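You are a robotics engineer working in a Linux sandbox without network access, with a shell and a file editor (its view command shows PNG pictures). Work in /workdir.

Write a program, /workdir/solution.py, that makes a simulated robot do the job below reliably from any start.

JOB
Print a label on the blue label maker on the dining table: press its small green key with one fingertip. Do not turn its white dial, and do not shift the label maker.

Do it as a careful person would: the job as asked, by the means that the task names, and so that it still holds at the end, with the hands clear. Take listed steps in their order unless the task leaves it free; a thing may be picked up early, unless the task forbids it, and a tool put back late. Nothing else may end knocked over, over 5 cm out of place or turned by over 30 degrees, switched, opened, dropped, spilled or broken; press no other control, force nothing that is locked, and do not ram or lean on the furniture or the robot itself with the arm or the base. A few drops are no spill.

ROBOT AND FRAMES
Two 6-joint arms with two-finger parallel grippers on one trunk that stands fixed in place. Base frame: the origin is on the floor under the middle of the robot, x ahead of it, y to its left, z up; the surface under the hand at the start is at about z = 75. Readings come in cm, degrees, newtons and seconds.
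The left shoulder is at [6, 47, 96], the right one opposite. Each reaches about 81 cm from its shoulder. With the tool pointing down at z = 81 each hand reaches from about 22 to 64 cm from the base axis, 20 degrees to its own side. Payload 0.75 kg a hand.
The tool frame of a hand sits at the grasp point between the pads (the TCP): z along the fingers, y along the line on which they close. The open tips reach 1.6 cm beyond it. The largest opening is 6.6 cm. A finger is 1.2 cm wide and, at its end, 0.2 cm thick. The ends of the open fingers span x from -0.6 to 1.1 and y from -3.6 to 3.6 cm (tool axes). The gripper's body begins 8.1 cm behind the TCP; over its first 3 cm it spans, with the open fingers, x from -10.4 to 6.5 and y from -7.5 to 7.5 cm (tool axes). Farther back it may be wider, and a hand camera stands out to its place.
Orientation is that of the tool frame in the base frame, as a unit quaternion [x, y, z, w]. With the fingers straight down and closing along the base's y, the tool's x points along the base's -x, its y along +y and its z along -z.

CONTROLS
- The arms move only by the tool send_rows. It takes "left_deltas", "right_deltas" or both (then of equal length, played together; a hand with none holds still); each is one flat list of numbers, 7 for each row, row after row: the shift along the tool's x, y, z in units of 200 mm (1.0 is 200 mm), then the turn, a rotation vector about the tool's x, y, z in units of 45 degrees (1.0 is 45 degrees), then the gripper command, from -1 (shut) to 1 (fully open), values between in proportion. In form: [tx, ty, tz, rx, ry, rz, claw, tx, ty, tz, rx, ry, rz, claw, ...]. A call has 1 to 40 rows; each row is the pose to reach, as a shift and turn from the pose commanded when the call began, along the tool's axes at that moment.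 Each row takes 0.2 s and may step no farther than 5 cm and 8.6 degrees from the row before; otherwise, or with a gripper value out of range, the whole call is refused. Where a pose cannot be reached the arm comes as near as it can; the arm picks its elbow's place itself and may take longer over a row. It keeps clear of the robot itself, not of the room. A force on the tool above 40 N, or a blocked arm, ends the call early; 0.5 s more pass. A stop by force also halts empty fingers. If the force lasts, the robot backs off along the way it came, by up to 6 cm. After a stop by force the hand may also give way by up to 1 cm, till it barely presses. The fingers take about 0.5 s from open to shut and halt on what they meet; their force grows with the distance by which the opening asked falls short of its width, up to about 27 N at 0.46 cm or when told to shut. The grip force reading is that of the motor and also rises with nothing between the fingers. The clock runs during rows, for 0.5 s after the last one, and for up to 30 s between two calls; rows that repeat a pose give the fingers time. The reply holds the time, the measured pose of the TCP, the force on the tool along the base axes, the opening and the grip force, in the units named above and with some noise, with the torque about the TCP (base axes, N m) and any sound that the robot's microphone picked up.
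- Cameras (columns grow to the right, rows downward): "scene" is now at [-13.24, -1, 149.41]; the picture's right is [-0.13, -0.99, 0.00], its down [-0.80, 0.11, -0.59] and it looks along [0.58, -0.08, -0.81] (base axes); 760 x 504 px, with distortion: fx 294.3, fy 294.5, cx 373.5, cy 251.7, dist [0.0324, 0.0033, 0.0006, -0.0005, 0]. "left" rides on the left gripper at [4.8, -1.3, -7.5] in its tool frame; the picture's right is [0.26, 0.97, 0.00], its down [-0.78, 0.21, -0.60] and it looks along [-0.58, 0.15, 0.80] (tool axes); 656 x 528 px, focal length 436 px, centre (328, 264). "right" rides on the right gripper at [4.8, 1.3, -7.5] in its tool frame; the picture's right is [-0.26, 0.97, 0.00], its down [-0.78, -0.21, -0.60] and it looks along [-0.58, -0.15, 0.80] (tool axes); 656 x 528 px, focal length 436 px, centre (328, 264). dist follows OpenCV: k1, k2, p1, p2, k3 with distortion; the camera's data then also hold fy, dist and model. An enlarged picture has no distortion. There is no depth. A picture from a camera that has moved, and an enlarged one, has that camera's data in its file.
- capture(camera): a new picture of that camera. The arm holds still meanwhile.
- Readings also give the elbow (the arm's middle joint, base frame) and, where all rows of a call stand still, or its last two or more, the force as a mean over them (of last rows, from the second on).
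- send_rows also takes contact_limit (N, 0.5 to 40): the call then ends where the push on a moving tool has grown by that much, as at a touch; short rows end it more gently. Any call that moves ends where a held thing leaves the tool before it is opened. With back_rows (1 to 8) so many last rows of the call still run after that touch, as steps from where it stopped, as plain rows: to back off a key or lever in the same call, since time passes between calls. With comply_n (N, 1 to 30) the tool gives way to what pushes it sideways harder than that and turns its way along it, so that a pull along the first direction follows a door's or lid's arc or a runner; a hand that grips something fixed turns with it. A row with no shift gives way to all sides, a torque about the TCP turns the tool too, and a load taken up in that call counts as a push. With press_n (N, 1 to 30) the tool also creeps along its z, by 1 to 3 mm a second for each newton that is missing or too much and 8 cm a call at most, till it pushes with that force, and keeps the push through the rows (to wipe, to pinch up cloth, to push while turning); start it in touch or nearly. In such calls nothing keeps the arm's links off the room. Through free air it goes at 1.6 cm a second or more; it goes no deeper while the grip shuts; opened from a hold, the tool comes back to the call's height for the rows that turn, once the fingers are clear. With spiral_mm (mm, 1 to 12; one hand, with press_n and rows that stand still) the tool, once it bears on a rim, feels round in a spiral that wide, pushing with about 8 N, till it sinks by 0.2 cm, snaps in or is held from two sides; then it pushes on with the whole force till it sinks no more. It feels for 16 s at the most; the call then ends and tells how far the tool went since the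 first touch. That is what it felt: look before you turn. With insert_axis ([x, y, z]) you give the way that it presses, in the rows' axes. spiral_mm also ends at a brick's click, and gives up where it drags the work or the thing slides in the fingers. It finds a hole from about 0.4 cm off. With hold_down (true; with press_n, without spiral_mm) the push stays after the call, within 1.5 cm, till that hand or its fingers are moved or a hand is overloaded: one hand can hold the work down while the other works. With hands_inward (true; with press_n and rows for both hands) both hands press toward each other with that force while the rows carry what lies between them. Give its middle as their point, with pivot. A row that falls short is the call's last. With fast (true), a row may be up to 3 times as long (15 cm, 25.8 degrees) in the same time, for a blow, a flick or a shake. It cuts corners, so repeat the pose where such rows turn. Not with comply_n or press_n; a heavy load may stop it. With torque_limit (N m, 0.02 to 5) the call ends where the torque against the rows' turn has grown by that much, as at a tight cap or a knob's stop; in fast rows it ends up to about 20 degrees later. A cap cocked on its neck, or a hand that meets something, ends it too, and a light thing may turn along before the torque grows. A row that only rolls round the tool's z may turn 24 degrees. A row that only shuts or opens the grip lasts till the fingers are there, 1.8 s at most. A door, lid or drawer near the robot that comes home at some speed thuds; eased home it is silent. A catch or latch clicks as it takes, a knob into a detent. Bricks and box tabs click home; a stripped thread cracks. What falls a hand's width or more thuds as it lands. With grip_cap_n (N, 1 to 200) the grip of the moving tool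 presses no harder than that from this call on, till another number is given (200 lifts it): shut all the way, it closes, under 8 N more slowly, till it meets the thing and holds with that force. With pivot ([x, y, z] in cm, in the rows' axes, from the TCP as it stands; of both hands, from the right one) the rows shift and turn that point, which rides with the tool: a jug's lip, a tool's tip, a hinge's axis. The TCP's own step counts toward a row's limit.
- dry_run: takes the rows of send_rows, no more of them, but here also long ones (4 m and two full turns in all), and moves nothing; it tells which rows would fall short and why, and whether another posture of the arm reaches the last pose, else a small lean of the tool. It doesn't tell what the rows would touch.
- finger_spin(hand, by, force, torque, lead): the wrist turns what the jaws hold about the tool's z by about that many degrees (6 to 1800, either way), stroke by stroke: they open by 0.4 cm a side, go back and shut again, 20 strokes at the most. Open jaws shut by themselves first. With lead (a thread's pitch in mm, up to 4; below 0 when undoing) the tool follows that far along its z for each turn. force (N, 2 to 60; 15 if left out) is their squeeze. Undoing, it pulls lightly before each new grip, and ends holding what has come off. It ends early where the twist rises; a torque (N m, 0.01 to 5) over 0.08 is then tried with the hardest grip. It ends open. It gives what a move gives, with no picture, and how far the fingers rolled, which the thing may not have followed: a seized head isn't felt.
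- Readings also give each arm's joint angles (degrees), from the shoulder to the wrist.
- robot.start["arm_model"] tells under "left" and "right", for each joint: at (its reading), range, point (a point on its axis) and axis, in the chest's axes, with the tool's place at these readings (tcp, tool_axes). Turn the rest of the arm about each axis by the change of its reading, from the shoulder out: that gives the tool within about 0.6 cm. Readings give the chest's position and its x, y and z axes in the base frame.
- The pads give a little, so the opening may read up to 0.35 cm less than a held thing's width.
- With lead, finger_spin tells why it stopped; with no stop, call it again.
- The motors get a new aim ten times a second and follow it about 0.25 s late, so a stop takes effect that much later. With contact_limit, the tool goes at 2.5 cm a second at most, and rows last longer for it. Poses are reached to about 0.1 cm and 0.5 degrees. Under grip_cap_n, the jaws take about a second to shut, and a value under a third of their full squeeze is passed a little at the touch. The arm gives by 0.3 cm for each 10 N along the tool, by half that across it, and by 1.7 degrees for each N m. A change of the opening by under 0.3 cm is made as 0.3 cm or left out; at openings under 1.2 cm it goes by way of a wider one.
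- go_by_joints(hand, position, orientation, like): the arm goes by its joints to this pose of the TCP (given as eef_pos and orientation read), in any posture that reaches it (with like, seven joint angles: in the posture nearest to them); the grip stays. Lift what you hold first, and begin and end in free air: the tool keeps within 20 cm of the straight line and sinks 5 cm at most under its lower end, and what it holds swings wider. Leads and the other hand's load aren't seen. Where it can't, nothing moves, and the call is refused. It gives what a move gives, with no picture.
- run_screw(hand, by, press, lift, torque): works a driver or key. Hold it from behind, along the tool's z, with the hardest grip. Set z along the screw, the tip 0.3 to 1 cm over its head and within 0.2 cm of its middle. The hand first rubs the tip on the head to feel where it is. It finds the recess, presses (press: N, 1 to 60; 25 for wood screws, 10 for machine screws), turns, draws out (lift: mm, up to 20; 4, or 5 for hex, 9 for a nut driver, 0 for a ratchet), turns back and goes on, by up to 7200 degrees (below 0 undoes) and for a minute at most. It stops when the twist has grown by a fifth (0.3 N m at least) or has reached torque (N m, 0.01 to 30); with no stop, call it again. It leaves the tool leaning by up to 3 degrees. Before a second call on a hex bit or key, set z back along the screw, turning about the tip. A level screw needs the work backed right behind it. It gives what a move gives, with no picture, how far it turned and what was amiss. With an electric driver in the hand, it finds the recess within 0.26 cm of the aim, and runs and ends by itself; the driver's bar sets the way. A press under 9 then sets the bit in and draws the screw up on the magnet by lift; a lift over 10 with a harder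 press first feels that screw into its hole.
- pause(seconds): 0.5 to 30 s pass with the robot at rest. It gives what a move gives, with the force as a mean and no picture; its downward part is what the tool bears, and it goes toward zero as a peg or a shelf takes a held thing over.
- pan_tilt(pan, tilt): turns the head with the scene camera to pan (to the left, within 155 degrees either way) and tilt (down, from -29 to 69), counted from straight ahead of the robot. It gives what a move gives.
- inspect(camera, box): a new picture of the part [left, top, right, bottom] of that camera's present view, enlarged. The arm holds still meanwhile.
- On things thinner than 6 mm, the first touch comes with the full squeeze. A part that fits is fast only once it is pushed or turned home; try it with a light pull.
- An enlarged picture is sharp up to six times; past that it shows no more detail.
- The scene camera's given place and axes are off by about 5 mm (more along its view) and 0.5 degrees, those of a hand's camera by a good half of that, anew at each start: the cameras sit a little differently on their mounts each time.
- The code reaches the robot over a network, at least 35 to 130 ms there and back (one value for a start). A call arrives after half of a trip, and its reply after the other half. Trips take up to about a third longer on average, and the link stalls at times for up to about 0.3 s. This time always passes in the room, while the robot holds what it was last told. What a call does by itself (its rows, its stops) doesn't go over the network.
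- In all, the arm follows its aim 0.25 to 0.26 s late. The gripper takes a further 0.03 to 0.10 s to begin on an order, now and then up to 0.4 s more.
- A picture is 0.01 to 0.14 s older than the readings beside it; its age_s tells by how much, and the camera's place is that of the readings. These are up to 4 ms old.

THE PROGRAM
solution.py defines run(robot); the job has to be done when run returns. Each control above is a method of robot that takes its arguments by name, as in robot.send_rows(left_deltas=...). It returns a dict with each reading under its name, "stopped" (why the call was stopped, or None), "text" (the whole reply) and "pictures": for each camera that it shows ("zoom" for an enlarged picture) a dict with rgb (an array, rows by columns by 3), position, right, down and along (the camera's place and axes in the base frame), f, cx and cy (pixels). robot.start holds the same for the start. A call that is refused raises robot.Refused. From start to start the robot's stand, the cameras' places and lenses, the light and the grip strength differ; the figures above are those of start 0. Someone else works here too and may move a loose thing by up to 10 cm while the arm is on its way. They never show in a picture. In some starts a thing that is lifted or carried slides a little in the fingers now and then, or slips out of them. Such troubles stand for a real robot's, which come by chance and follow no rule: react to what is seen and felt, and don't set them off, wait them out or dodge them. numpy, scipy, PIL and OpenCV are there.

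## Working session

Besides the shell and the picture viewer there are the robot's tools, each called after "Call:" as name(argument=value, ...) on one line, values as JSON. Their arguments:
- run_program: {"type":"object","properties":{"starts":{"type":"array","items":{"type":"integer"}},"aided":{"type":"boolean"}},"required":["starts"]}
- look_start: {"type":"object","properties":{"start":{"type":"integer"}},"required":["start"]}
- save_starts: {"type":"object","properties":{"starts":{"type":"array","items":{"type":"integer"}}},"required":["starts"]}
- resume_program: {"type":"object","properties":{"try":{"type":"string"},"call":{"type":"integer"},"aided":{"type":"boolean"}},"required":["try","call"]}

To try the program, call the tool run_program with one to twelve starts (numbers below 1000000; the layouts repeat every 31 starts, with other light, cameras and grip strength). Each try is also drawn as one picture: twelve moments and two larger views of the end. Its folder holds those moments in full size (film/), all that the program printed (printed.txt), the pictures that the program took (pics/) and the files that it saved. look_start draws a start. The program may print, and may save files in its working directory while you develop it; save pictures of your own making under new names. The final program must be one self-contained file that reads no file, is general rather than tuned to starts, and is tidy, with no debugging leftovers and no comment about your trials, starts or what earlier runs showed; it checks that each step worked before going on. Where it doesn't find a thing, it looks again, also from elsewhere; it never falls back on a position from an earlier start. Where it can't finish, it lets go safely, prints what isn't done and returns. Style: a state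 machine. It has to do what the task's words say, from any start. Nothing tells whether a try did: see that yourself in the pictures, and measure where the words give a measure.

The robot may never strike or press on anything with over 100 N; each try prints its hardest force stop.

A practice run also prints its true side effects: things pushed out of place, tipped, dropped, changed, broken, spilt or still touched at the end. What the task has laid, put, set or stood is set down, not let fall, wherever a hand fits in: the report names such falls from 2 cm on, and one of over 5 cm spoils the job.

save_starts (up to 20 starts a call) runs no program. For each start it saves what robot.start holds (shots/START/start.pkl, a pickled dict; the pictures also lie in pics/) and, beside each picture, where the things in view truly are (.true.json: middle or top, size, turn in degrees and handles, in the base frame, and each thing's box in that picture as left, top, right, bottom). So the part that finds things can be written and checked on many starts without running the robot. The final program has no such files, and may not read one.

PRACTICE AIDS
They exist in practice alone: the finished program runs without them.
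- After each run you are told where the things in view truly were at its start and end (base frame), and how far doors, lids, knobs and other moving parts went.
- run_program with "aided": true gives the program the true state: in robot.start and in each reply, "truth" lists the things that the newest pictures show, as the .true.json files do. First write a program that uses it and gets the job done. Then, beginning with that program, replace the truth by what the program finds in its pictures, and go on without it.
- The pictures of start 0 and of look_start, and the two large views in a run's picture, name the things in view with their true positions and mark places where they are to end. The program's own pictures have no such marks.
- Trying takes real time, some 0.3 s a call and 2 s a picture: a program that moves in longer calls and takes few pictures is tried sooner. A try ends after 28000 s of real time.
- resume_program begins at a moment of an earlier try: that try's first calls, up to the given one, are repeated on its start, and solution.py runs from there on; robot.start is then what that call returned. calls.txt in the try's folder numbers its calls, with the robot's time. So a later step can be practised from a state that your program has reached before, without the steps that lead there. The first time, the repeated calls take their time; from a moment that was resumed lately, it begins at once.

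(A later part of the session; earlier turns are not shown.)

Call:
run_program(starts=[400,401,402,403,404,405,406,407,408,409,410,411])

```text
start 400: the program ran to its end; ended at 26 s after 25 calls; force stops 0; side effects: none; picture: runs/019_start400/film.png
truly, at the start (base frame, cm): label maker print button middle [56.5, 4.5, 79.4], slid to -0.0 (shut 0.0, open 0.3); label word dial middle [61.5, 10.0, 80.3], turned to 0.0 degrees (shut 0.0, open 120.0); label maker middle [58.0, 8.0, 77.0], turned -90.0 degrees
truly, at the end (base frame, cm): label maker print button middle [56.5, 4.5, 79.4], slid to -0.0 (shut 0.0, open 0.3); label word dial middle [61.5, 10.0, 80.3], turned to 0.0 degrees (shut 0.0, open 120.0); label maker middle [58.0, 8.0, 77.0], turned -90.0 degrees
truly, parts that move: label maker print button slides from 0 (shut) to 3 (open) mm: -0 at the start, -0 to 2.9 on the way, -0 at the end; label word dial turns from 0 (shut) to 120 (open) degrees: 0 at the start, 0 to 0 on the way, 0 at the end; badge press lever turns from 0 (shut) to 78 (open) degrees: -0 at the start, -0 to -0 on the way, -0 at the end; crank lantern switch turns from 0 (shut) to 44 (open) degrees: -0 at the start, -0 to -0 on the way, -0 at the end
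Key at [56.6  3.9 79.7]; the left fingertip is 1.1 cm over it and 0.2 cm to the side.
Pressed; the key clicked, force reading 7.5 N.
A label of 15 cm2 has come out.
Done: the label is printed.

start 401: the program ran to its end; ended at 25 s after 24 calls; force stops 0; side effects: none; picture: runs/019_start401/film.png
truly, at the start (base frame, cm): label maker print button middle [56.5, 4.5, 79.4], slid to -0.0 (shut 0.0, open 0.3); label word dial middle [61.5, 10.0, 80.3], turned to 0.0 degrees (shut 0.0, open 120.0); badge blank middle [60.0, -25.5, 75.4], turned -90.0 degrees; label maker middle [58.0, 8.0, 77.0], turned -90.0 degrees; badge press lever middle [73.9, -12.0, 95.2], turned to -0.0 degrees (shut 0.0, open 78.0); rubber stamp middle [60.0, -36.0, 78.1], turned -90.0 degrees; badge blank middle [67.2, -25.5, 75.4], turned -90.0 degrees; badge press middle [71.0, -12.0, 79.1], turned -90.0 degrees; badge blank middle [74.4, -25.5, 75.4], turned -90.0 degrees; ink pad middle [60.0, -44.0, 75.7], turned 0.0 degrees
truly, at the end (base frame, cm): label maker print button middle [56.5, 4.5, 79.4], slid to -0.0 (shut 0.0, open 0.3); label word dial middle [61.5, 10.0, 80.3], turned to 0.0 degrees (shut 0.0, open 120.0); badge blank middle [60.0, -25.5, 75.4], turned -90.0 degrees; rubber stamp middle [60.0, -36.0, 78.1], turned -90.0 degrees; label maker middle [58.0, 8.0, 77.0], turned -90.0 degrees; ink pad middle [60.0, -44.0, 75.7], turned 0.0 degrees
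truly, parts that move: label maker print button slides from 0 (shut) to 3 (open) mm: -0 at the start, -0 to 2.8 on the way, -0 at the end; label word dial turns from 0 (shut) to 120 (open) degrees: 0 at the start, 0 to 0 on the way, 0 at the end; badge press lever turns from 0 (shut) to 78 (open) degrees: -0 at the start, -0 to -0 on the way, -0 at the end; crank lantern switch turns from 0 (shut) to 44 (open) degrees: -0 at the start, -0 to -0 on the way, -0 at the end
Key at [56.5  4.3 79.7]; the left fingertip is 1.0 cm over it and 0.1 cm to the side.
Pressed; the key clicked, force reading 5.6 N.
A label of 15 cm2 has come out.
Done: the label is printed.

start 402: the program ran to its end; ended at 27 s after 27 calls; force stops 0; side effects: none; picture: runs/019_start402/film.png
truly, at the start (base frame, cm): label maker print button middle [56.5, 4.5, 79.4], slid to -0.0 (shut 0.0, open 0.3); label word dial middle [61.5, 10.0, 80.3], turned to 0.0 degrees (shut 0.0, open 120.0); label maker middle [58.0, 8.0, 77.0], turned -90.0 degrees; badge blank middle [60.0, -25.5, 75.4], turned -90.0 degrees; badge press lever middle [73.9, -12.0, 95.2], turned to -0.0 degrees (shut 0.0, open 78.0); rubber stamp middle [60.0, -36.0, 78.1], turned -90.0 degrees
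truly, at the end (base frame, cm): label maker print button middle [56.5, 4.5, 79.4], slid to -0.0 (shut 0.0, open 0.3); label word dial middle [61.5, 10.0, 80.3], turned to 0.0 degrees (shut 0.0, open 120.0); label maker middle [58.0, 8.0, 77.0], turned -90.0 degrees; badge blank middle [60.0, -25.5, 75.4], turned -90.0 degrees; rubber stamp middle [60.0, -36.0, 78.1], turned -90.0 degrees
truly, parts that move: label maker print button slides from 0 (shut) to 3 (open) mm: -0 at the start, -0 to 1.8 on the way, -0 at the end; label word dial turns from 0 (shut) to 120 (open) degrees: 0 at the start, 0 to 0 on the way, 0 at the end; badge press lever turns from 0 (shut) to 78 (open) degrees: -0 at the start, -0 to -0 on the way, -0 at the end; crank lantern switch turns from 0 (shut) to 44 (open) degrees: -0 at the start, -0 to -0 on the way, -0 at the end
The label maker is off the middle of the view; following it.
Key at [56.3  3.9 80. ]; the left fingertip is 1.1 cm over it and 0.0 cm to the side.
Pressed; the key clicked, force reading 7.2 N.
A label of 15 cm2 has come out.
Done: the label is printed.

start 403: the program ran to its end; ended at 25 s after 23 calls; force stops 0; side effects: none; picture: runs/019_start403/film.png
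truly, at the start (base frame, cm): label maker print button middle [51.5, 4.5, 79.4], slid to -0.0 (shut 0.0, open 0.3); label word dial middle [56.5, 10.0, 80.3], turned to 0.0 degrees (shut 0.0, open 120.0); label maker middle [53.0, 8.0, 77.0], turned -90.0 degrees; badge press lever middle [68.9, -12.0, 95.2], turned to -0.0 degrees (shut 0.0, open 78.0); badge blank middle [55.0, -25.5, 75.4], turned -90.0 degrees; rubber stamp middle [55.0, -36.0, 78.1], turned -90.0 degrees; badge blank middle [62.2, -25.5, 75.4], turned -90.0 degrees; badge press middle [66.0, -12.0, 79.1], turned -90.0 degrees
truly, at the end (base frame, cm): label maker print button middle [51.5, 4.5, 79.4], slid to -0.0 (shut 0.0, open 0.3); label word dial middle [56.5, 10.0, 80.3], turned to 0.0 degrees (shut 0.0, open 120.0); badge blank middle [55.0, -25.5, 75.4], turned -90.0 degrees; label maker middle [53.0, 8.0, 77.0], turned -90.0 degrees; rubber stamp middle [55.0, -36.0, 78.1], turned -90.0 degrees; ink pad middle [55.0, -44.0, 75.7], turned 0.0 degrees; badge press lever middle [68.9, -12.0, 95.2], turned to -0.0 degrees (shut 0.0, open 78.0); badge blank middle [62.2, -25.5, 75.4], turned -90.0 degrees
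truly, parts that move: label maker print button slides from 0 (shut) to 3 (open) mm: -0 at the start, -0 to 2.2 on the way, -0 at the end; label word dial turns from 0 (shut) to 120 (open) degrees: 0 at the start, 0 to 0 on the way, 0 at the end; badge press lever turns from 0 (shut) to 78 (open) degrees: -0 at the start, -0 to -0 on the way, -0 at the end; crank lantern switch turns from 0 (shut) to 44 (open) degrees: -0 at the start, -0 to -0 on the way, -0 at the end
Key at [51.7  4.4 79.6]; the left fingertip is 1.1 cm over it and 0.1 cm to the side.
Pressed; the key clicked, force reading 5.9 N.
A label of 14 cm2 has come out.
Done: the label is printed.

start 404: the program ran to its end; ended at 28 s after 26 calls; force stops 0; side effects: none; picture: runs/019_start404/film.png
truly, at the start (base frame, cm): label maker print button middle [56.5, 9.5, 79.4], slid to -0.0 (shut 0.0, open 0.3); label word dial middle [61.5, 15.0, 80.3], turned to 0.0 degrees (shut 0.0, open 120.0); label maker middle [58.0, 13.0, 77.0], turned -90.0 degrees; badge blank middle [60.0, -20.5, 75.4], turned -90.0 degrees; rubber stamp middle [60.0, -31.0, 78.1], turned -90.0 degrees; badge press lever middle [73.9, -7.0, 95.2], turned to -0.0 degrees (shut 0.0, open 78.0); badge blank middle [67.2, -20.5, 75.4], turned -90.0 degrees; badge press middle [71.0, -7.0, 79.1], turned -90.0 degrees; ink pad middle [60.0, -39.0, 75.7], turned 0.0 degrees
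truly, at the end (base frame, cm): label maker print button middle [56.6, 9.5, 79.4], slid to -0.0 (shut 0.0, open 0.3); label word dial middle [61.6, 15.0, 80.3], turned to 0.0 degrees (shut 0.0, open 120.0); label maker middle [58.1, 13.0, 77.0], turned -90.0 degrees; badge blank middle [60.0, -20.5, 75.4], turned -90.0 degrees; rubber stamp middle [60.0, -31.0, 78.1], turned -90.0 degrees
truly, parts that move: label maker print button slides from 0 (shut) to 3 (open) mm: -0 at the start, -0 to 1.9 on the way, -0 at the end; label word dial turns from 0 (shut) to 120 (open) degrees: 0 at the start, 0 to 0 on the way, 0 at the end; badge press lever turns from 0 (shut) to 78 (open) degrees: -0 at the start, -0 to -0 on the way, -0 at the end; crank lantern switch turns from 0 (shut) to 44 (open) degrees: -0 at the start, -0 to -0 on the way, -0 at the end
Key at [56.6  9.5 79.8]; the left fingertip is 1.0 cm over it and 0.1 cm to the side.
Pressed; the key clicked, force reading 9.4 N.
A label of 15 cm2 has come out.
Done: the label is printed.

start 405: the program ran to its end; ended at 27 s after 25 calls; force stops 0; side effects: none; picture: runs/019_start405/film.png
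truly, at the start (base frame, cm): label maker print button middle [51.5, -0.5, 79.4], slid to -0.0 (shut 0.0, open 0.3); label word dial middle [56.5, 5.0, 80.3], turned to 0.0 degrees (shut 0.0, open 120.0); label maker middle [53.0, 3.0, 77.0], turned -90.0 degrees; badge blank middle [55.0, -30.5, 75.4], turned -90.0 degrees; badge press lever middle [68.9, -17.0, 95.2], turned to -0.0 degrees (shut 0.0, open 78.0); badge blank middle [62.2, -30.5, 75.4], turned -90.0 degrees; rubber stamp middle [55.0, -41.0, 78.1], turned -90.0 degrees; badge press middle [66.0, -17.0, 79.1], turned -90.0 degrees; badge blank middle [69.4, -30.5, 75.4], turned -90.0 degrees; ink pad middle [55.0, -49.0, 75.7], turned 0.0 degrees
truly, at the end (base frame, cm): label maker print button middle [51.5, -0.5, 79.4], slid to -0.0 (shut 0.0, open 0.3); label word dial middle [56.5, 5.0, 80.3], turned to 0.0 degrees (shut 0.0, open 120.0); badge blank middle [55.0, -30.5, 75.4], turned -90.0 degrees; label maker middle [53.0, 3.0, 77.0], turned -90.0 degrees; rubber stamp middle [55.0, -41.0, 78.1], turned -90.0 degrees; badge press lever middle [68.9, -17.0, 95.2], turned to -0.0 degrees (shut 0.0, open 78.0)
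truly, parts that move: label maker print button slides from 0 (shut) to 3 (open) mm: -0 at the start, -0 to 2.8 on the way, -0 at the end; label word dial turns from 0 (shut) to 120 (open) degrees: 0 at the start, 0 to 0 on the way, 0 at the end; badge press lever turns from 0 (shut) to 78 (open) degrees: -0 at the start, -0 to -0 on the way, -0 at the end
Key at [51.6 -0.6 79.7]; the right fingertip is 1.2 cm over it and 0.1 cm to the side.
Pressed; the key clicked, force reading 6.9 N.
A label of 15 cm2 has come out.
Done: the label is printed.

start 406: the program ran to its end; ended at 28 s after 25 calls; force stops 0; side effects: none; picture: runs/019_start406/film.png
truly, at the start (base frame, cm): label maker print button middle [56.5, 4.5, 79.4], slid to -0.0 (shut 0.0, open 0.3); label word dial middle [61.5, 10.0, 80.3], turned to 0.0 degrees (shut 0.0, open 120.0); label maker middle [58.0, 8.0, 77.0], turned -90.0 degrees; badge blank middle [60.0, -25.5, 75.4], turned -90.0 degrees; badge press lever middle [73.9, -12.0, 95.2], turned to -0.0 degrees (shut 0.0, open 78.0); rubber stamp middle [60.0, -36.0, 78.1], turned -90.0 degrees; badge blank middle [67.2, -25.5, 75.4], turned -90.0 degrees; badge press middle [71.0, -12.0, 79.1], turned -90.0 degrees; badge blank middle [74.4, -25.5, 75.4], turned -90.0 degrees; ink pad middle [60.0, -44.0, 75.7], turned 0.0 degrees
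truly, at the end (base frame, cm): label maker print button middle [56.5, 4.5, 79.4], slid to -0.0 (shut 0.0, open 0.3); label word dial middle [61.5, 10.0, 80.3], turned to 0.0 degrees (shut 0.0, open 120.0); badge blank middle [60.0, -25.5, 75.4], turned -90.0 degrees; rubber stamp middle [60.0, -36.0, 78.1], turned -90.0 degrees; label maker middle [58.0, 8.0, 77.0], turned -90.0 degrees
truly, parts that move: label maker print button slides from 0 (shut) to 3 (open) mm: -0 at the start, -0 to 1.8 on the way, -0 at the end; label word dial turns from 0 (shut) to 120 (open) degrees: 0 at the start, 0 to 0 on the way, 0 at the end; badge press lever turns from 0 (shut) to 78 (open) degrees: -0 at the start, -0 to -0 on the way, -0 at the end; crank lantern switch turns from 0 (shut) to 44 (open) degrees: -0 at the start, -0 to -0 on the way, -0 at the end
Key at [56.5  4.  79.9]; the left fingertip is 1.1 cm over it and 0.0 cm to the side.
Pressed; the key clicked, force reading 7.7 N.
A label of 15 cm2 has come out.
Done: the label is printed.

start 407: the program ran to its end; ended at 30 s after 29 calls; force stops 0; side effects: none; picture: runs/019_start407/film.png
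truly, at the start (base frame, cm): label maker print button middle [51.5, 4.5, 79.4], slid to -0.0 (shut 0.0, open 0.3); label word dial middle [56.5, 10.0, 80.3], turned to 0.0 degrees (shut 0.0, open 120.0); label maker middle [53.0, 8.0, 77.0], turned -90.0 degrees; badge blank middle [55.0, -25.5, 75.4], turned -90.0 degrees; badge press lever middle [68.9, -12.0, 95.2], turned to -0.0 degrees (shut 0.0, open 78.0); rubber stamp middle [55.0, -36.0, 78.1], turned -90.0 degrees; badge blank middle [62.2, -25.5, 75.4], turned -90.0 degrees; badge press middle [66.0, -12.0, 79.1], turned -90.0 degrees; ink pad middle [55.0, -44.0, 75.7], turned 0.0 degrees; badge blank middle [69.4, -25.5, 75.4], turned -90.0 degrees
truly, at the end (base frame, cm): label maker print button middle [51.5, 4.5, 79.4], slid to -0.0 (shut 0.0, open 0.3); label word dial middle [56.5, 10.0, 80.3], turned to 0.0 degrees (shut 0.0, open 120.0); badge blank middle [55.0, -25.5, 75.4], turned -90.0 degrees; label maker middle [53.0, 8.0, 77.0], turned -90.0 degrees; rubber stamp middle [55.0, -36.0, 78.1], turned -90.0 degrees; badge press lever middle [68.9, -12.0, 95.2], turned to -0.0 degrees (shut 0.0, open 78.0); ink pad middle [55.0, -44.0, 75.7], turned 0.0 degrees; badge blank middle [62.2, -25.5, 75.4], turned -90.0 degrees
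truly, parts that move: label maker print button slides from 0 (shut) to 3 (open) mm: -0 at the start, -0 to 2.5 on the way, -0 at the end; label word dial turns from 0 (shut) to 120 (open) degrees: 0 at the start, 0 to 0 on the way, 0 at the end; badge press lever turns from 0 (shut) to 78 (open) degrees: -0 at the start, -0 to -0 on the way, -0 at the end; crank lantern switch turns from 0 (shut) to 44 (open) degrees: -0 at the start, -0 to -0 on the way, -0 at the end
The label maker is off the middle of the view; following it.
Key at [51.5  3.5 80. ]; the left fingertip is 1.2 cm over it and 0.1 cm to the side.
Pressed; the key clicked, force reading 9.3 N.
A label of 14 cm2 has come out.
Done: the label is printed.

start 408: the program ran to its end; ended at 29 s after 27 calls; force stops 0; side effects: none; picture: runs/019_start408/film.png
truly, at the start (base frame, cm): label maker print button middle [56.5, 9.5, 79.4], slid to -0.0 (shut 0.0, open 0.3); label word dial middle [61.5, 15.0, 80.3], turned to 0.0 degrees (shut 0.0, open 120.0); label maker middle [58.0, 13.0, 77.0], turned -90.0 degrees; badge press lever middle [73.9, -7.0, 95.2], turned to -0.0 degrees (shut 0.0, open 78.0); badge blank middle [60.0, -20.5, 75.4], turned -90.0 degrees
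truly, at the end (base frame, cm): label maker print button middle [56.5, 9.5, 79.4], slid to -0.0 (shut 0.0, open 0.3); label word dial middle [61.5, 15.0, 80.3], turned to 0.0 degrees (shut 0.0, open 120.0); label maker middle [58.0, 13.0, 77.0], turned -90.0 degrees
truly, parts that move: label maker print button slides from 0 (shut) to 3 (open) mm: -0 at the start, -0 to 2.3 on the way, -0 at the end; label word dial turns from 0 (shut) to 120 (open) degrees: 0 at the start, 0 to 0 on the way, 0 at the end; badge press lever turns from 0 (shut) to 78 (open) degrees: -0 at the start, -0 to -0 on the way, -0 at the end; crank lantern switch turns from 0 (shut) to 44 (open) degrees: -0 at the start, -0 to -0 on the way, -0 at the end
Key at [56.5  9.5 79.7]; the left fingertip is 1.3 cm over it and 0.0 cm to the side.
Pressed; the key clicked, force reading 8.5 N.
A label of 15 cm2 has come out.
Done: the label is printed.

start 409: the program ran to its end; ended at 26 s after 25 calls; force stops 0; side effects: none; picture: runs/019_start409/film.png
truly, at the start (base frame, cm): label maker print button middle [51.5, -0.5, 79.4], slid to -0.0 (shut 0.0, open 0.3); label word dial middle [56.5, 5.0, 80.3], turned to 0.0 degrees (shut 0.0, open 120.0); label maker middle [53.0, 3.0, 77.0], turned -90.0 degrees; badge press lever middle [68.9, -17.0, 95.2], turned to -0.0 degrees (shut 0.0, open 78.0); badge blank middle [55.0, -30.5, 75.4], turned -90.0 degrees; badge press middle [66.0, -17.0, 79.1], turned -90.0 degrees; badge blank middle [62.2, -30.5, 75.4], turned -90.0 degrees; rubber stamp middle [55.0, -41.0, 78.1], turned -90.0 degrees
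truly, at the end (base frame, cm): label maker print button middle [51.5, -0.5, 79.4], slid to -0.0 (shut 0.0, open 0.3); label word dial middle [56.5, 5.0, 80.3], turned to 0.0 degrees (shut 0.0, open 120.0); badge blank middle [55.0, -30.5, 75.4], turned -90.0 degrees; label maker middle [53.0, 3.0, 77.0], turned -90.0 degrees; rubber stamp middle [55.0, -41.0, 78.1], turned -90.0 degrees; badge press lever middle [68.9, -17.0, 95.2], turned to -0.0 degrees (shut 0.0, open 78.0)
truly, parts that move: label maker print button slides from 0 (shut) to 3 (open) mm: -0 at the start, -0 to 2.8 on the way, -0 at the end; label word dial turns from 0 (shut) to 120 (open) degrees: 0 at the start, 0 to 0 on the way, 0 at the end; badge press lever turns from 0 (shut) to 78 (open) degrees: -0 at the start, -0 to -0 on the way, -0 at the end
Key at [51.7 -1.1 79.6]; the right fingertip is 1.1 cm over it and 0.2 cm to the side.
Pressed; the key clicked, force reading 6.5 N.
A label of 14 cm2 has come out.
Done: the label is printed.

start 410: the program ran to its end; ended at 26 s after 24 calls; force stops 0; side effects: none; picture: runs/019_start410/film.png
truly, at the start (base frame, cm): label maker print button middle [56.5, 4.5, 79.4], slid to -0.0 (shut 0.0, open 0.3); label word dial middle [61.5, 10.0, 80.3], turned to 0.0 degrees (shut 0.0, open 120.0); label maker middle [58.0, 8.0, 77.0], turned -90.0 degrees; badge blank middle [60.0, -25.5, 75.4], turned -90.0 degrees; rubber stamp middle [60.0, -36.0, 78.1], turned -90.0 degrees; badge press lever middle [73.9, -12.0, 95.2], turned to -0.0 degrees (shut 0.0, open 78.0); badge blank middle [67.2, -25.5, 75.4], turned -90.0 degrees
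truly, at the end (base frame, cm): label maker print button middle [56.5, 4.5, 79.4], slid to -0.0 (shut 0.0, open 0.3); label word dial middle [61.5, 10.0, 80.3], turned to 0.0 degrees (shut 0.0, open 120.0); badge blank middle [60.0, -25.5, 75.4], turned -90.0 degrees; label maker middle [58.0, 8.0, 77.0], turned -90.0 degrees; rubber stamp middle [60.0, -36.0, 78.1], turned -90.0 degrees
truly, parts that move: label maker print button slides from 0 (shut) to 3 (open) mm: -0 at the start, -0 to 3 on the way, -0 at the end; label word dial turns from 0 (shut) to 120 (open) degrees: 0 at the start, 0 to 0 on the way, 0 at the end; badge press lever turns from 0 (shut) to 78 (open) degrees: -0 at the start, -0 to -0 on the way, -0 at the end; crank lantern switch turns from 0 (shut) to 44 (open) degrees: -0 at the start, -0 to -0 on the way, -0 at the end
Key at [56.7  4.9 79.5]; the left fingertip is 1.1 cm over it and 0.1 cm to the side.
Pressed; the key clicked, force reading 7.9 N.
A label of 14 cm2 has come out.
Done: the label is printed.

start 411: the program ran to its end; ended at 26 s after 25 calls; force stops 0; side effects: none; picture: runs/019_start411/film.png
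truly, at the start (base frame, cm): label maker print button middle [51.5, 4.5, 79.4], slid to -0.0 (shut 0.0, open 0.3); label word dial middle [56.5, 10.0, 80.3], turned to 0.0 degrees (shut 0.0, open 120.0); badge blank middle [55.0, -25.5, 75.4], turned -90.0 degrees; badge press lever middle [68.9, -12.0, 95.2], turned to -0.0 degrees (shut 0.0, open 78.0); label maker middle [53.0, 8.0, 77.0], turned -90.0 degrees; rubber stamp middle [55.0, -36.0, 78.1], turned -90.0 degrees; badge blank middle [62.2, -25.5, 75.4], turned -90.0 degrees; badge press middle [66.0, -12.0, 79.1], turned -90.0 degrees; badge blank middle [69.4, -25.5, 75.4], turned -90.0 degrees; ink pad middle [55.0, -44.0, 75.7], turned 0.0 degrees; greeting card middle [69.0, -40.0, 75.0], turned -90.0 degrees; rechargeable battery middle [57.0, -51.0, 75.7], turned 90.0 degrees; paper offcut middle [77.0, -27.5, 75.4], turned 0.0 degrees
truly, at the end (base frame, cm): label maker print button middle [51.5, 4.5, 79.4], slid to -0.0 (shut 0.0, open 0.3); label word dial middle [56.5, 10.0, 80.3], turned to 0.0 degrees (shut 0.0, open 120.0); badge blank middle [55.0, -25.5, 75.4], turned -90.0 degrees; rubber stamp middle [55.0, -36.0, 78.1], turned -90.0 degrees; label maker middle [53.0, 8.0, 77.0], turned -90.0 degrees; ink pad middle [55.0, -44.0, 75.7], turned 0.0 degrees; badge blank middle [62.2, -25.5, 75.4], turned -90.0 degrees; badge press lever middle [68.9, -12.0, 95.2], turned to -0.0 degrees (shut 0.0, open 78.0)
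truly, parts that move: label maker print button slides from 0 (shut) to 3 (open) mm: -0 at the start, -0 to 3 on the way, -0 at the end; label word dial turns from 0 (shut) to 120 (open) degrees: 0 at the start, 0 to 0 on the way, 0 at the end; badge press lever turns from 0 (shut) to 78 (open) degrees: -0 at the start, -0 to -0 on the way, -0 at the end; crank lantern switch turns from 0 (shut) to 44 (open) degrees: -0 at the start, -0 to -0 on the way, -0 at the end
Key at [51.8  5.1 79.5]; the left fingertip is 1.0 cm over it and 0.0 cm to the side.
Pressed; the key clicked, force reading 8.5 N.
A label of 15 cm2 has come out.
Done: the label is printed.
```

Call:
run_program(starts=[1777,6543,9120,27182,45451,71717,123456,246802,388883,512000,730731,940049])

```text
start 1777: the program ran to its end; ended at 29 s after 26 calls; force stops 0; side effects: none; picture: runs/020_start1777/film.png
truly, at the start (base frame, cm): label maker print button middle [51.5, -0.5, 79.4], slid to -0.0 (shut 0.0, open 0.3); label word dial middle [56.5, 5.0, 80.3], turned to 0.0 degrees (shut 0.0, open 120.0); label maker middle [53.0, 3.0, 77.0], turned -90.0 degrees; badge blank middle [55.0, -30.5, 75.4], turned -90.0 degrees; badge press lever middle [68.9, -17.0, 95.2], turned to -0.0 degrees (shut 0.0, open 78.0); rubber stamp middle [55.0, -41.0, 78.1], turned -90.0 degrees; badge blank middle [62.2, -30.5, 75.4], turned -90.0 degrees; badge press middle [66.0, -17.0, 79.1], turned -90.0 degrees; badge blank middle [69.4, -30.5, 75.4], turned -90.0 degrees; ink pad middle [55.0, -49.0, 75.7], turned 0.0 degrees
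truly, at the end (base frame, cm): label maker print button middle [51.6, -0.5, 79.4], slid to -0.0 (shut 0.0, open 0.3); label word dial middle [56.6, 5.0, 80.3], turned to 0.0 degrees (shut 0.0, open 120.0); badge blank middle [55.0, -30.5, 75.4], turned -90.0 degrees; rubber stamp middle [55.0, -41.0, 78.1], turned -90.0 degrees; badge press lever middle [68.9, -17.0, 95.2], turned to -0.0 degrees (shut 0.0, open 78.0); badge blank middle [62.2, -30.5, 75.4], turned -90.0 degrees; ink pad middle [55.0, -49.0, 75.7], turned 0.0 degrees; label maker middle [53.1, 3.0, 77.0], turned -90.0 degrees; badge press middle [66.0, -17.0, 79.1], turned -90.0 degrees
truly, parts that move: label maker print button slides from 0 (shut) to 3 (open) mm: -0 at the start, -0 to 3 on the way, -0 at the end; label word dial turns from 0 (shut) to 120 (open) degrees: 0 at the start, 0 to 0 on the way, 0 at the end; badge press lever turns from 0 (shut) to 78 (open) degrees: -0 at the start, -0 to -0 on the way, -0 at the end; crank lantern switch turns from 0 (shut) to 44 (open) degrees: -0 at the start, -0 to -0 on the way, -0 at the end
Key at [51.2 -0.4 79.7]; the left fingertip is 1.1 cm over it and 0.1 cm to the side.
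Pressed; the key clicked, force reading 9.4 N.
A label of 15 cm2 has come out.
Done: the label is printed.

start 6543: the program ran to its end; ended at 26 s after 25 calls; force stops 0; side effects: none; picture: runs/020_start6543/film.png
truly, at the start (base frame, cm): label maker print button middle [51.5, -0.5, 79.4], slid to -0.0 (shut 0.0, open 0.3); label word dial middle [56.5, 5.0, 80.3], turned to 0.0 degrees (shut 0.0, open 120.0); badge blank middle [55.0, -30.5, 75.4], turned -90.0 degrees; rubber stamp middle [55.0, -41.0, 78.1], turned -90.0 degrees; badge press lever middle [68.9, -17.0, 95.2], turned to -0.0 degrees (shut 0.0, open 78.0); badge blank middle [62.2, -30.5, 75.4], turned -90.0 degrees; badge press middle [66.0, -17.0, 79.1], turned -90.0 degrees; badge blank middle [69.4, -30.5, 75.4], turned -90.0 degrees; ink pad middle [55.0, -49.0, 75.7], turned 0.0 degrees; greeting card middle [69.0, -45.0, 75.0], turned -90.0 degrees; paper offcut middle [77.0, -32.5, 75.4], turned 0.0 degrees; rechargeable battery middle [57.0, -56.0, 75.7], turned 90.0 degrees; label maker middle [53.0, 3.0, 77.0], turned -90.0 degrees; rechargeable battery middle [57.0, -60.0, 75.7], turned 90.0 degrees; resin cup middle [81.0, -43.0, 78.0], turned 0.0 degrees; rechargeable battery middle [57.0, -64.0, 75.7], turned 90.0 degrees
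truly, at the end (base frame, cm): label maker print button middle [51.5, -0.5, 79.4], slid to -0.0 (shut 0.0, open 0.3); label word dial middle [56.5, 5.0, 80.3], turned to 0.0 degrees (shut 0.0, open 120.0); badge blank middle [55.0, -30.5, 75.4], turned -90.0 degrees; label maker middle [53.0, 3.0, 77.0], turned -90.0 degrees; rubber stamp middle [55.0, -41.0, 78.1], turned -90.0 degrees; badge press lever middle [68.9, -17.0, 95.2], turned to -0.0 degrees (shut 0.0, open 78.0)
truly, parts that move: label maker print button slides from 0 (shut) to 3 (open) mm: -0 at the start, -0 to 2.3 on the way, -0 at the end; label word dial turns from 0 (shut) to 120 (open) degrees: 0 at the start, 0 to 0 on the way, 0 at the end; badge press lever turns from 0 (shut) to 78 (open) degrees: -0 at the start, -0 to -0 on the way, -0 at the end
Key at [51.6 -0.6 79.6]; the right fingertip is 1.0 cm over it and 0.2 cm to the side.
Pressed; the key clicked, force reading 7.5 N.
A label of 14 cm2 has come out.
Done: the label is printed.

start 9120: the program ran to its end; ended at 25 s after 23 calls; force stops 0; side effects: none; picture: runs/020_start9120/film.png
truly, at the start (base frame, cm): label maker print button middle [51.5, -0.5, 79.4], slid to -0.0 (shut 0.0, open 0.3); label word dial middle [56.5, 5.0, 80.3], turned to 0.0 degrees (shut 0.0, open 120.0); label maker middle [53.0, 3.0, 77.0], turned -90.0 degrees; badge press lever middle [68.9, -17.0, 95.2], turned to -0.0 degrees (shut 0.0, open 78.0); badge blank middle [55.0, -30.5, 75.4], turned -90.0 degrees; badge press middle [66.0, -17.0, 79.1], turned -90.0 degrees; badge blank middle [62.2, -30.5, 75.4], turned -90.0 degrees; rubber stamp middle [55.0, -41.0, 78.1], turned -90.0 degrees
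truly, at the end (base frame, cm): label maker print button middle [51.5, -0.5, 79.4], slid to -0.0 (shut 0.0, open 0.3); label word dial middle [56.5, 5.0, 80.3], turned to 0.0 degrees (shut 0.0, open 120.0); badge blank middle [55.0, -30.5, 75.4], turned -90.0 degrees; label maker middle [53.0, 3.0, 77.0], turned -90.0 degrees; badge press lever middle [68.9, -17.0, 95.2], turned to -0.0 degrees (shut 0.0, open 78.0)
truly, parts that move: label maker print button slides from 0 (shut) to 3 (open) mm: -0 at the start, -0 to 1.9 on the way, -0 at the end; label word dial turns from 0 (shut) to 120 (open) degrees: 0 at the start, 0 to 0 on the way, 0 at the end; badge press lever turns from 0 (shut) to 78 (open) degrees: -0 at the start, -0 to -0 on the way, -0 at the end
Key at [51.8 -1.  79.5]; the right fingertip is 1.0 cm over it and 0.1 cm to the side.
Pressed; the key clicked, force reading 7.7 N.
A label of 14 cm2 has come out.
Done: the label is printed.

start 27182: the program ran to its end; ended at 28 s after 27 calls; force stops 0; side effects: none; picture: runs/020_start27182/film.png
truly, at the start (base frame, cm): label maker print button middle [56.5, 4.5, 79.4], slid to -0.0 (shut 0.0, open 0.3); label word dial middle [61.5, 10.0, 80.3], turned to 0.0 degrees (shut 0.0, open 120.0); label maker middle [58.0, 8.0, 77.0], turned -90.0 degrees; badge blank middle [60.0, -25.5, 75.4], turned -90.0 degrees; badge press lever middle [73.9, -12.0, 95.2], turned to -0.0 degrees (shut 0.0, open 78.0); rubber stamp middle [60.0, -36.0, 78.1], turned -90.0 degrees; badge blank middle [67.2, -25.5, 75.4], turned -90.0 degrees; badge press middle [71.0, -12.0, 79.1], turned -90.0 degrees
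truly, at the end (base frame, cm): label maker print button middle [56.5, 4.5, 79.4], slid to -0.0 (shut 0.0, open 0.3); label word dial middle [61.5, 10.0, 80.3], turned to 0.0 degrees (shut 0.0, open 120.0); label maker middle [58.0, 8.0, 77.0], turned -90.0 degrees; badge blank middle [60.0, -25.5, 75.4], turned -90.0 degrees; rubber stamp middle [60.0, -36.0, 78.1], turned -90.0 degrees
truly, parts that move: label maker print button slides from 0 (shut) to 3 (open) mm: -0 at the start, -0 to 2.1 on the way, -0 at the end; label word dial turns from 0 (shut) to 120 (open) degrees: 0 at the start, 0 to 0 on the way, 0 at the end; badge press lever turns from 0 (shut) to 78 (open) degrees: -0 at the start, -0 to -0 on the way, -0 at the end; crank lantern switch turns from 0 (shut) to 44 (open) degrees: -0 at the start, -0 to -0 on the way, -0 at the end
Key at [56.4  4.3 79.9]; the left fingertip is 1.1 cm over it and 0.0 cm to the side.
Pressed; the key clicked, force reading 8.8 N.
A label of 15 cm2 has come out.
Done: the label is printed.

start 45451: the program ran to its end; ended at 28 s after 26 calls; force stops 0; side effects: none; picture: runs/020_start45451/film.png
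truly, at the start (base frame, cm): label maker print button middle [56.5, 9.5, 79.4], slid to -0.0 (shut 0.0, open 0.3); label word dial middle [61.5, 15.0, 80.3], turned to 0.0 degrees (shut 0.0, open 120.0); badge blank middle [60.0, -20.5, 75.4], turned -90.0 degrees; label maker middle [58.0, 13.0, 77.0], turned -90.0 degrees; badge press lever middle [73.9, -7.0, 95.2], turned to -0.0 degrees (shut 0.0, open 78.0); badge blank middle [67.2, -20.5, 75.4], turned -90.0 degrees; rubber stamp middle [60.0, -31.0, 78.1], turned -90.0 degrees; badge press middle [71.0, -7.0, 79.1], turned -90.0 degrees; badge blank middle [74.4, -20.5, 75.4], turned -90.0 degrees; ink pad middle [60.0, -39.0, 75.7], turned 0.0 degrees
truly, at the end (base frame, cm): label maker print button middle [56.5, 9.5, 79.4], slid to -0.0 (shut 0.0, open 0.3); label word dial middle [61.5, 15.0, 80.3], turned to 0.0 degrees (shut 0.0, open 120.0); label maker middle [58.0, 13.0, 77.0], turned -90.0 degrees; rubber stamp middle [60.0, -31.0, 78.1], turned -90.0 degrees; badge blank middle [60.0, -20.5, 75.4], turned -90.0 degrees; ink pad middle [60.0, -39.0, 75.7], turned 0.0 degrees
truly, parts that move: label maker print button slides from 0 (shut) to 3 (open) mm: -0 at the start, -0 to 2.5 on the way, -0 at the end; label word dial turns from 0 (shut) to 120 (open) degrees: 0 at the start, 0 to 0 on the way, 0 at the end; badge press lever turns from 0 (shut) to 78 (open) degrees: -0 at the start, -0 to -0 on the way, -0 at the end; crank lantern switch turns from 0 (shut) to 44 (open) degrees: -0 at the start, -0 to -0 on the way, -0 at the end
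Key at [56.4  9.6 79.8]; the left fingertip is 1.2 cm over it and 0.1 cm to the side.
Pressed; the key clicked, force reading 7.4 N.
A label of 16 cm2 has come out.
Done: the label is printed.

start 71717: the program ran to its end; ended at 27 s after 25 calls; force stops 0; side effects: none; picture: runs/020_start71717/film.png
truly, at the start (base frame, cm): label maker print button middle [51.5, -0.5, 79.4], slid to -0.0 (shut 0.0, open 0.3); label word dial middle [56.5, 5.0, 80.3], turned to 0.0 degrees (shut 0.0, open 120.0); label maker middle [53.0, 3.0, 77.0], turned -90.0 degrees; badge press lever middle [68.9, -17.0, 95.2], turned to -0.0 degrees (shut 0.0, open 78.0); badge blank middle [55.0, -30.5, 75.4], turned -90.0 degrees; badge press middle [66.0, -17.0, 79.1], turned -90.0 degrees; badge blank middle [62.2, -30.5, 75.4], turned -90.0 degrees; rubber stamp middle [55.0, -41.0, 78.1], turned -90.0 degrees
truly, at the end (base frame, cm): label maker print button middle [51.5, -0.5, 79.4], slid to -0.0 (shut 0.0, open 0.3); label word dial middle [56.5, 5.0, 80.3], turned to 0.0 degrees (shut 0.0, open 120.0); badge blank middle [55.0, -30.5, 75.4], turned -90.0 degrees; label maker middle [53.0, 3.0, 77.0], turned -90.0 degrees; rubber stamp middle [55.0, -41.0, 78.1], turned -90.0 degrees; badge press lever middle [68.9, -17.0, 95.2], turned to -0.0 degrees (shut 0.0, open 78.0); badge blank middle [62.2, -30.5, 75.4], turned -90.0 degrees
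truly, parts that move: label maker print button slides from 0 (shut) to 3 (open) mm: -0 at the start, -0 to 1.9 on the way, -0 at the end; label word dial turns from 0 (shut) to 120 (open) degrees: 0 at the start, 0 to 0 on the way, 0 at the end; badge press lever turns from 0 (shut) to 78 (open) degrees: -0 at the start, -0 to -0 on the way, -0 at the end
Key at [51.6 -0.7 80. ]; the right fingertip is 1.0 cm over it and 0.2 cm to the side.
Pressed; the key clicked, force reading 6.5 N.
A label of 15 cm2 has come out.
Done: the label is printed.

start 123456: the program ran to its end; ended at 25 s after 24 calls; force stops 0; side effects: none; picture: runs/020_start123456/film.png
truly, at the start (base frame, cm): label maker print button middle [51.5, -0.5, 79.4], slid to -0.0 (shut 0.0, open 0.3); label word dial middle [56.5, 5.0, 80.3], turned to 0.0 degrees (shut 0.0, open 120.0); badge blank middle [55.0, -30.5, 75.4], turned -90.0 degrees; label maker middle [53.0, 3.0, 77.0], turned -90.0 degrees; badge press lever middle [68.9, -17.0, 95.2], turned to -0.0 degrees (shut 0.0, open 78.0); badge press middle [66.0, -17.0, 79.1], turned -90.0 degrees; badge blank middle [62.2, -30.5, 75.4], turned -90.0 degrees; rubber stamp middle [55.0, -41.0, 78.1], turned -90.0 degrees; badge blank middle [69.4, -30.5, 75.4], turned -90.0 degrees; ink pad middle [55.0, -49.0, 75.7], turned 0.0 degrees
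truly, at the end (base frame, cm): label maker print button middle [51.5, -0.5, 79.4], slid to -0.0 (shut 0.0, open 0.3); label word dial middle [56.5, 5.0, 80.3], turned to 0.0 degrees (shut 0.0, open 120.0); badge blank middle [55.0, -30.5, 75.4], turned -90.0 degrees; label maker middle [53.0, 3.0, 77.0], turned -90.0 degrees; rubber stamp middle [55.0, -41.0, 78.1], turned -90.0 degrees; badge press lever middle [68.9, -17.0, 95.2], turned to -0.0 degrees (shut 0.0, open 78.0)
truly, parts that move: label maker print button slides from 0 (shut) to 3 (open) mm: -0 at the start, -0 to 3 on the way, -0 at the end; label word dial turns from 0 (shut) to 120 (open) degrees: 0 at the start, 0 to 0 on the way, 0 at the end; badge press lever turns from 0 (shut) to 78 (open) degrees: -0 at the start, -0 to -0 on the way, -0 at the end
Key at [51.7 -0.6 79.9]; the right fingertip is 1.2 cm over it and 0.1 cm to the side.
Pressed; the key clicked, force reading 5.7 N.
A label of 15 cm2 has come out.
Done: the label is printed.

start 246802: the program ran to its end; ended at 26 s after 25 calls; force stops 0; side effects: none; picture: runs/020_start246802/film.png
truly, at the start (base frame, cm): label maker print button middle [56.5, 4.5, 79.4], slid to -0.0 (shut 0.0, open 0.3); label word dial middle [61.5, 10.0, 80.3], turned to 0.0 degrees (shut 0.0, open 120.0); label maker middle [58.0, 8.0, 77.0], turned -90.0 degrees; badge press lever middle [73.9, -12.0, 95.2], turned to -0.0 degrees (shut 0.0, open 78.0); badge blank middle [60.0, -25.5, 75.4], turned -90.0 degrees
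truly, at the end (base frame, cm): label maker print button middle [56.5, 4.5, 79.4], slid to -0.0 (shut 0.0, open 0.3); label word dial middle [61.5, 10.0, 80.3], turned to 0.0 degrees (shut 0.0, open 120.0); label maker middle [58.0, 8.0, 77.0], turned -90.0 degrees; badge blank middle [60.0, -25.5, 75.4], turned -90.0 degrees
truly, parts that move: label maker print button slides from 0 (shut) to 3 (open) mm: -0 at the start, -0 to 3 on the way, -0 at the end; label word dial turns from 0 (shut) to 120 (open) degrees: 0 at the start, 0 to 0 on the way, 0 at the end; badge press lever turns from 0 (shut) to 78 (open) degrees: -0 at the start, -0 to -0 on the way, -0 at the end; crank lantern switch turns from 0 (shut) to 44 (open) degrees: -0 at the start, -0 to -0 on the way, -0 at the end
Key at [56.7  4.5 79.6]; the left fingertip is 1.0 cm over it and 0.2 cm to the side.
Pressed; the key clicked, force reading 6.9 N.
A label of 15 cm2 has come out.
Done: the label is printed.

start 388883: the program ran to its end; ended at 25 s after 22 calls; force stops 0; side effects: none; picture: runs/020_start388883/film.png
truly, at the start (base frame, cm): label maker print button middle [56.5, 4.5, 79.4], slid to -0.0 (shut 0.0, open 0.3); label word dial middle [61.5, 10.0, 80.3], turned to 0.0 degrees (shut 0.0, open 120.0); badge blank middle [60.0, -25.5, 75.4], turned -90.0 degrees; label maker middle [58.0, 8.0, 77.0], turned -90.0 degrees; rubber stamp middle [60.0, -36.0, 78.1], turned -90.0 degrees; badge blank middle [67.2, -25.5, 75.4], turned -90.0 degrees; badge press lever middle [73.9, -12.0, 95.2], turned to -0.0 degrees (shut 0.0, open 78.0); badge press middle [71.0, -12.0, 79.1], turned -90.0 degrees; ink pad middle [60.0, -44.0, 75.7], turned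 0.0 degrees; badge blank middle [74.4, -25.5, 75.4], turned -90.0 degrees
truly, at the end (base frame, cm): label maker print button middle [56.5, 4.5, 79.4], slid to -0.0 (shut 0.0, open 0.3); label word dial middle [61.5, 10.0, 80.3], turned to 0.0 degrees (shut 0.0, open 120.0); badge blank middle [60.0, -25.5, 75.4], turned -90.0 degrees; rubber stamp middle [60.0, -36.0, 78.1], turned -90.0 degrees; label maker middle [58.0, 8.0, 77.0], turned -90.0 degrees; ink pad middle [60.0, -44.0, 75.7], turned 0.0 degrees
truly, parts that move: label maker print button slides from 0 (shut) to 3 (open) mm: -0 at the start, -0 to 2.3 on the way, -0 at the end; label word dial turns from 0 (shut) to 120 (open) degrees: 0 at the start, 0 to 0 on the way, 0 at the end; badge press lever turns from 0 (shut) to 78 (open) degrees: -0 at the start, -0 to -0 on the way, -0 at the end; crank lantern switch turns from 0 (shut) to 44 (open) degrees: -0 at the start, -0 to -0 on the way, -0 at the end
Key at [56.6  4.2 79.8]; the left fingertip is 0.9 cm over it and 0.1 cm to the side.
Pressed; the key clicked, force reading 4.5 N.
A label of 16 cm2 has come out.
Done: the label is printed.

start 512000: the program ran to its end; ended at 24 s after 24 calls; force stops 0; side effects: none; picture: runs/020_start512000/film.png
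truly, at the start (base frame, cm): label maker print button middle [51.5, 4.5, 79.4], slid to -0.0 (shut 0.0, open 0.3); label word dial middle [56.5, 10.0, 80.3], turned to 0.0 degrees (shut 0.0, open 120.0); badge blank middle [55.0, -25.5, 75.4], turned -90.0 degrees; badge press lever middle [68.9, -12.0, 95.2], turned to -0.0 degrees (shut 0.0, open 78.0); rubber stamp middle [55.0, -36.0, 78.1], turned -90.0 degrees; badge blank middle [62.2, -25.5, 75.4], turned -90.0 degrees; badge press middle [66.0, -12.0, 79.1], turned -90.0 degrees; label maker middle [53.0, 8.0, 77.0], turned -90.0 degrees; badge blank middle [69.4, -25.5, 75.4], turned -90.0 degrees; ink pad middle [55.0, -44.0, 75.7], turned 0.0 degrees; greeting card middle [69.0, -40.0, 75.0], turned -90.0 degrees; rechargeable battery middle [57.0, -51.0, 75.7], turned 90.0 degrees; paper offcut middle [77.0, -27.5, 75.4], turned 0.0 degrees
truly, at the end (base frame, cm): label maker print button middle [51.5, 4.5, 79.4], slid to -0.0 (shut 0.0, open 0.3); label word dial middle [56.5, 10.0, 80.3], turned to 0.0 degrees (shut 0.0, open 120.0); badge blank middle [55.0, -25.5, 75.4], turned -90.0 degrees; rubber stamp middle [55.0, -36.0, 78.1], turned -90.0 degrees; label maker middle [53.0, 8.0, 77.0], turned -90.0 degrees; ink pad middle [55.0, -44.0, 75.7], turned 0.0 degrees; badge blank middle [62.2, -25.5, 75.4], turned -90.0 degrees; badge press lever middle [68.9, -12.0, 95.2], turned to -0.0 degrees (shut 0.0, open 78.0)
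truly, parts that move: label maker print button slides from 0 (shut) to 3 (open) mm: -0 at the start, -0 to 1.9 on the way, -0 at the end; label word dial turns from 0 (shut) to 120 (open) degrees: 0 at the start, 0 to 0 on the way, 0 at the end; badge press lever turns from 0 (shut) to 78 (open) degrees: -0 at the start, -0 to -0 on the way, -0 at the end; crank lantern switch turns from 0 (shut) to 44 (open) degrees: -0 at the start, -0 to -0 on the way, -0 at the end
Key at [51.5  3.5 79.9]; the left fingertip is 1.1 cm over it and 0.0 cm to the side.
Pressed; the key clicked, force reading 7.0 N.
A label of 15 cm2 has come out.
Done: the label is printed.

start 730731: the program ran to its end; ended at 28 s after 26 calls; force stops 0; side effects: none; picture: runs/020_start730731/film.png
truly, at the start (base frame, cm): label maker print button middle [56.5, 4.5, 79.4], slid to -0.0 (shut 0.0, open 0.3); label word dial middle [61.5, 10.0, 80.3], turned to 0.0 degrees (shut 0.0, open 120.0); badge blank middle [60.0, -25.5, 75.4], turned -90.0 degrees; rubber stamp middle [60.0, -36.0, 78.1], turned -90.0 degrees; badge press lever middle [73.9, -12.0, 95.2], turned to -0.0 degrees (shut 0.0, open 78.0); badge blank middle [67.2, -25.5, 75.4], turned -90.0 degrees; label maker middle [58.0, 8.0, 77.0], turned -90.0 degrees; badge press middle [71.0, -12.0, 79.1], turned -90.0 degrees; ink pad middle [60.0, -44.0, 75.7], turned 0.0 degrees; badge blank middle [74.4, -25.5, 75.4], turned -90.0 degrees
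truly, at the end (base frame, cm): label maker print button middle [56.5, 4.5, 79.4], slid to -0.0 (shut 0.0, open 0.3); label word dial middle [61.5, 10.0, 80.3], turned to 0.0 degrees (shut 0.0, open 120.0); badge blank middle [60.0, -25.5, 75.4], turned -90.0 degrees; rubber stamp middle [60.0, -36.0, 78.1], turned -90.0 degrees; label maker middle [58.0, 8.0, 77.0], turned -90.0 degrees; ink pad middle [60.0, -44.0, 75.7], turned 0.0 degrees
truly, parts that move: label maker print button slides from 0 (shut) to 3 (open) mm: -0 at the start, -0 to 2.5 on the way, -0 at the end; label word dial turns from 0 (shut) to 120 (open) degrees: 0 at the start, 0 to 0 on the way, 0 at the end; badge press lever turns from 0 (shut) to 78 (open) degrees: -0 at the start, -0 to -0 on the way, -0 at the end; crank lantern switch turns from 0 (shut) to 44 (open) degrees: -0 at the start, -0 to -0 on the way, -0 at the end
Key at [56.3  3.9 80. ]; the left fingertip is 1.2 cm over it and 0.1 cm to the side.
Pressed; the key clicked, force reading 6.6 N.
A label of 16 cm2 has come out.
Done: the label is printed.

start 940049: the program ran to its end; ended at 26 s after 25 calls; force stops 0; side effects: none; picture: runs/020_start940049/film.png
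truly, at the start (base frame, cm): label maker print button middle [56.5, 9.5, 79.4], slid to -0.0 (shut 0.0, open 0.3); label word dial middle [61.5, 15.0, 80.3], turned to 0.0 degrees (shut 0.0, open 120.0); label maker middle [58.0, 13.0, 77.0], turned -90.0 degrees; badge blank middle [60.0, -20.5, 75.4], turned -90.0 degrees; rubber stamp middle [60.0, -31.0, 78.1], turned -90.0 degrees
truly, at the end (base frame, cm): label maker print button middle [56.5, 9.5, 79.4], slid to -0.0 (shut 0.0, open 0.3); label word dial middle [61.5, 15.0, 80.3], turned to 0.0 degrees (shut 0.0, open 120.0); label maker middle [58.0, 13.0, 77.0], turned -90.0 degrees
truly, parts that move: label maker print button slides from 0 (shut) to 3 (open) mm: -0 at the start, -0 to 2.1 on the way, -0 at the end; label word dial turns from 0 (shut) to 120 (open) degrees: 0 at the start, 0 to 0 on the way, 0 at the end; badge press lever turns from 0 (shut) to 78 (open) degrees: -0 at the start, -0 to -0 on the way, -0 at the end; crank lantern switch turns from 0 (shut) to 44 (open) degrees: -0 at the start, -0 to -0 on the way, -0 at the end
Key at [56.5  9.5 79.7]; the left fingertip is 1.1 cm over it and 0.1 cm to the side.
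Pressed; the key clicked, force reading 6.8 N.
A label of 15 cm2 has come out.
Done: the label is printed.
```

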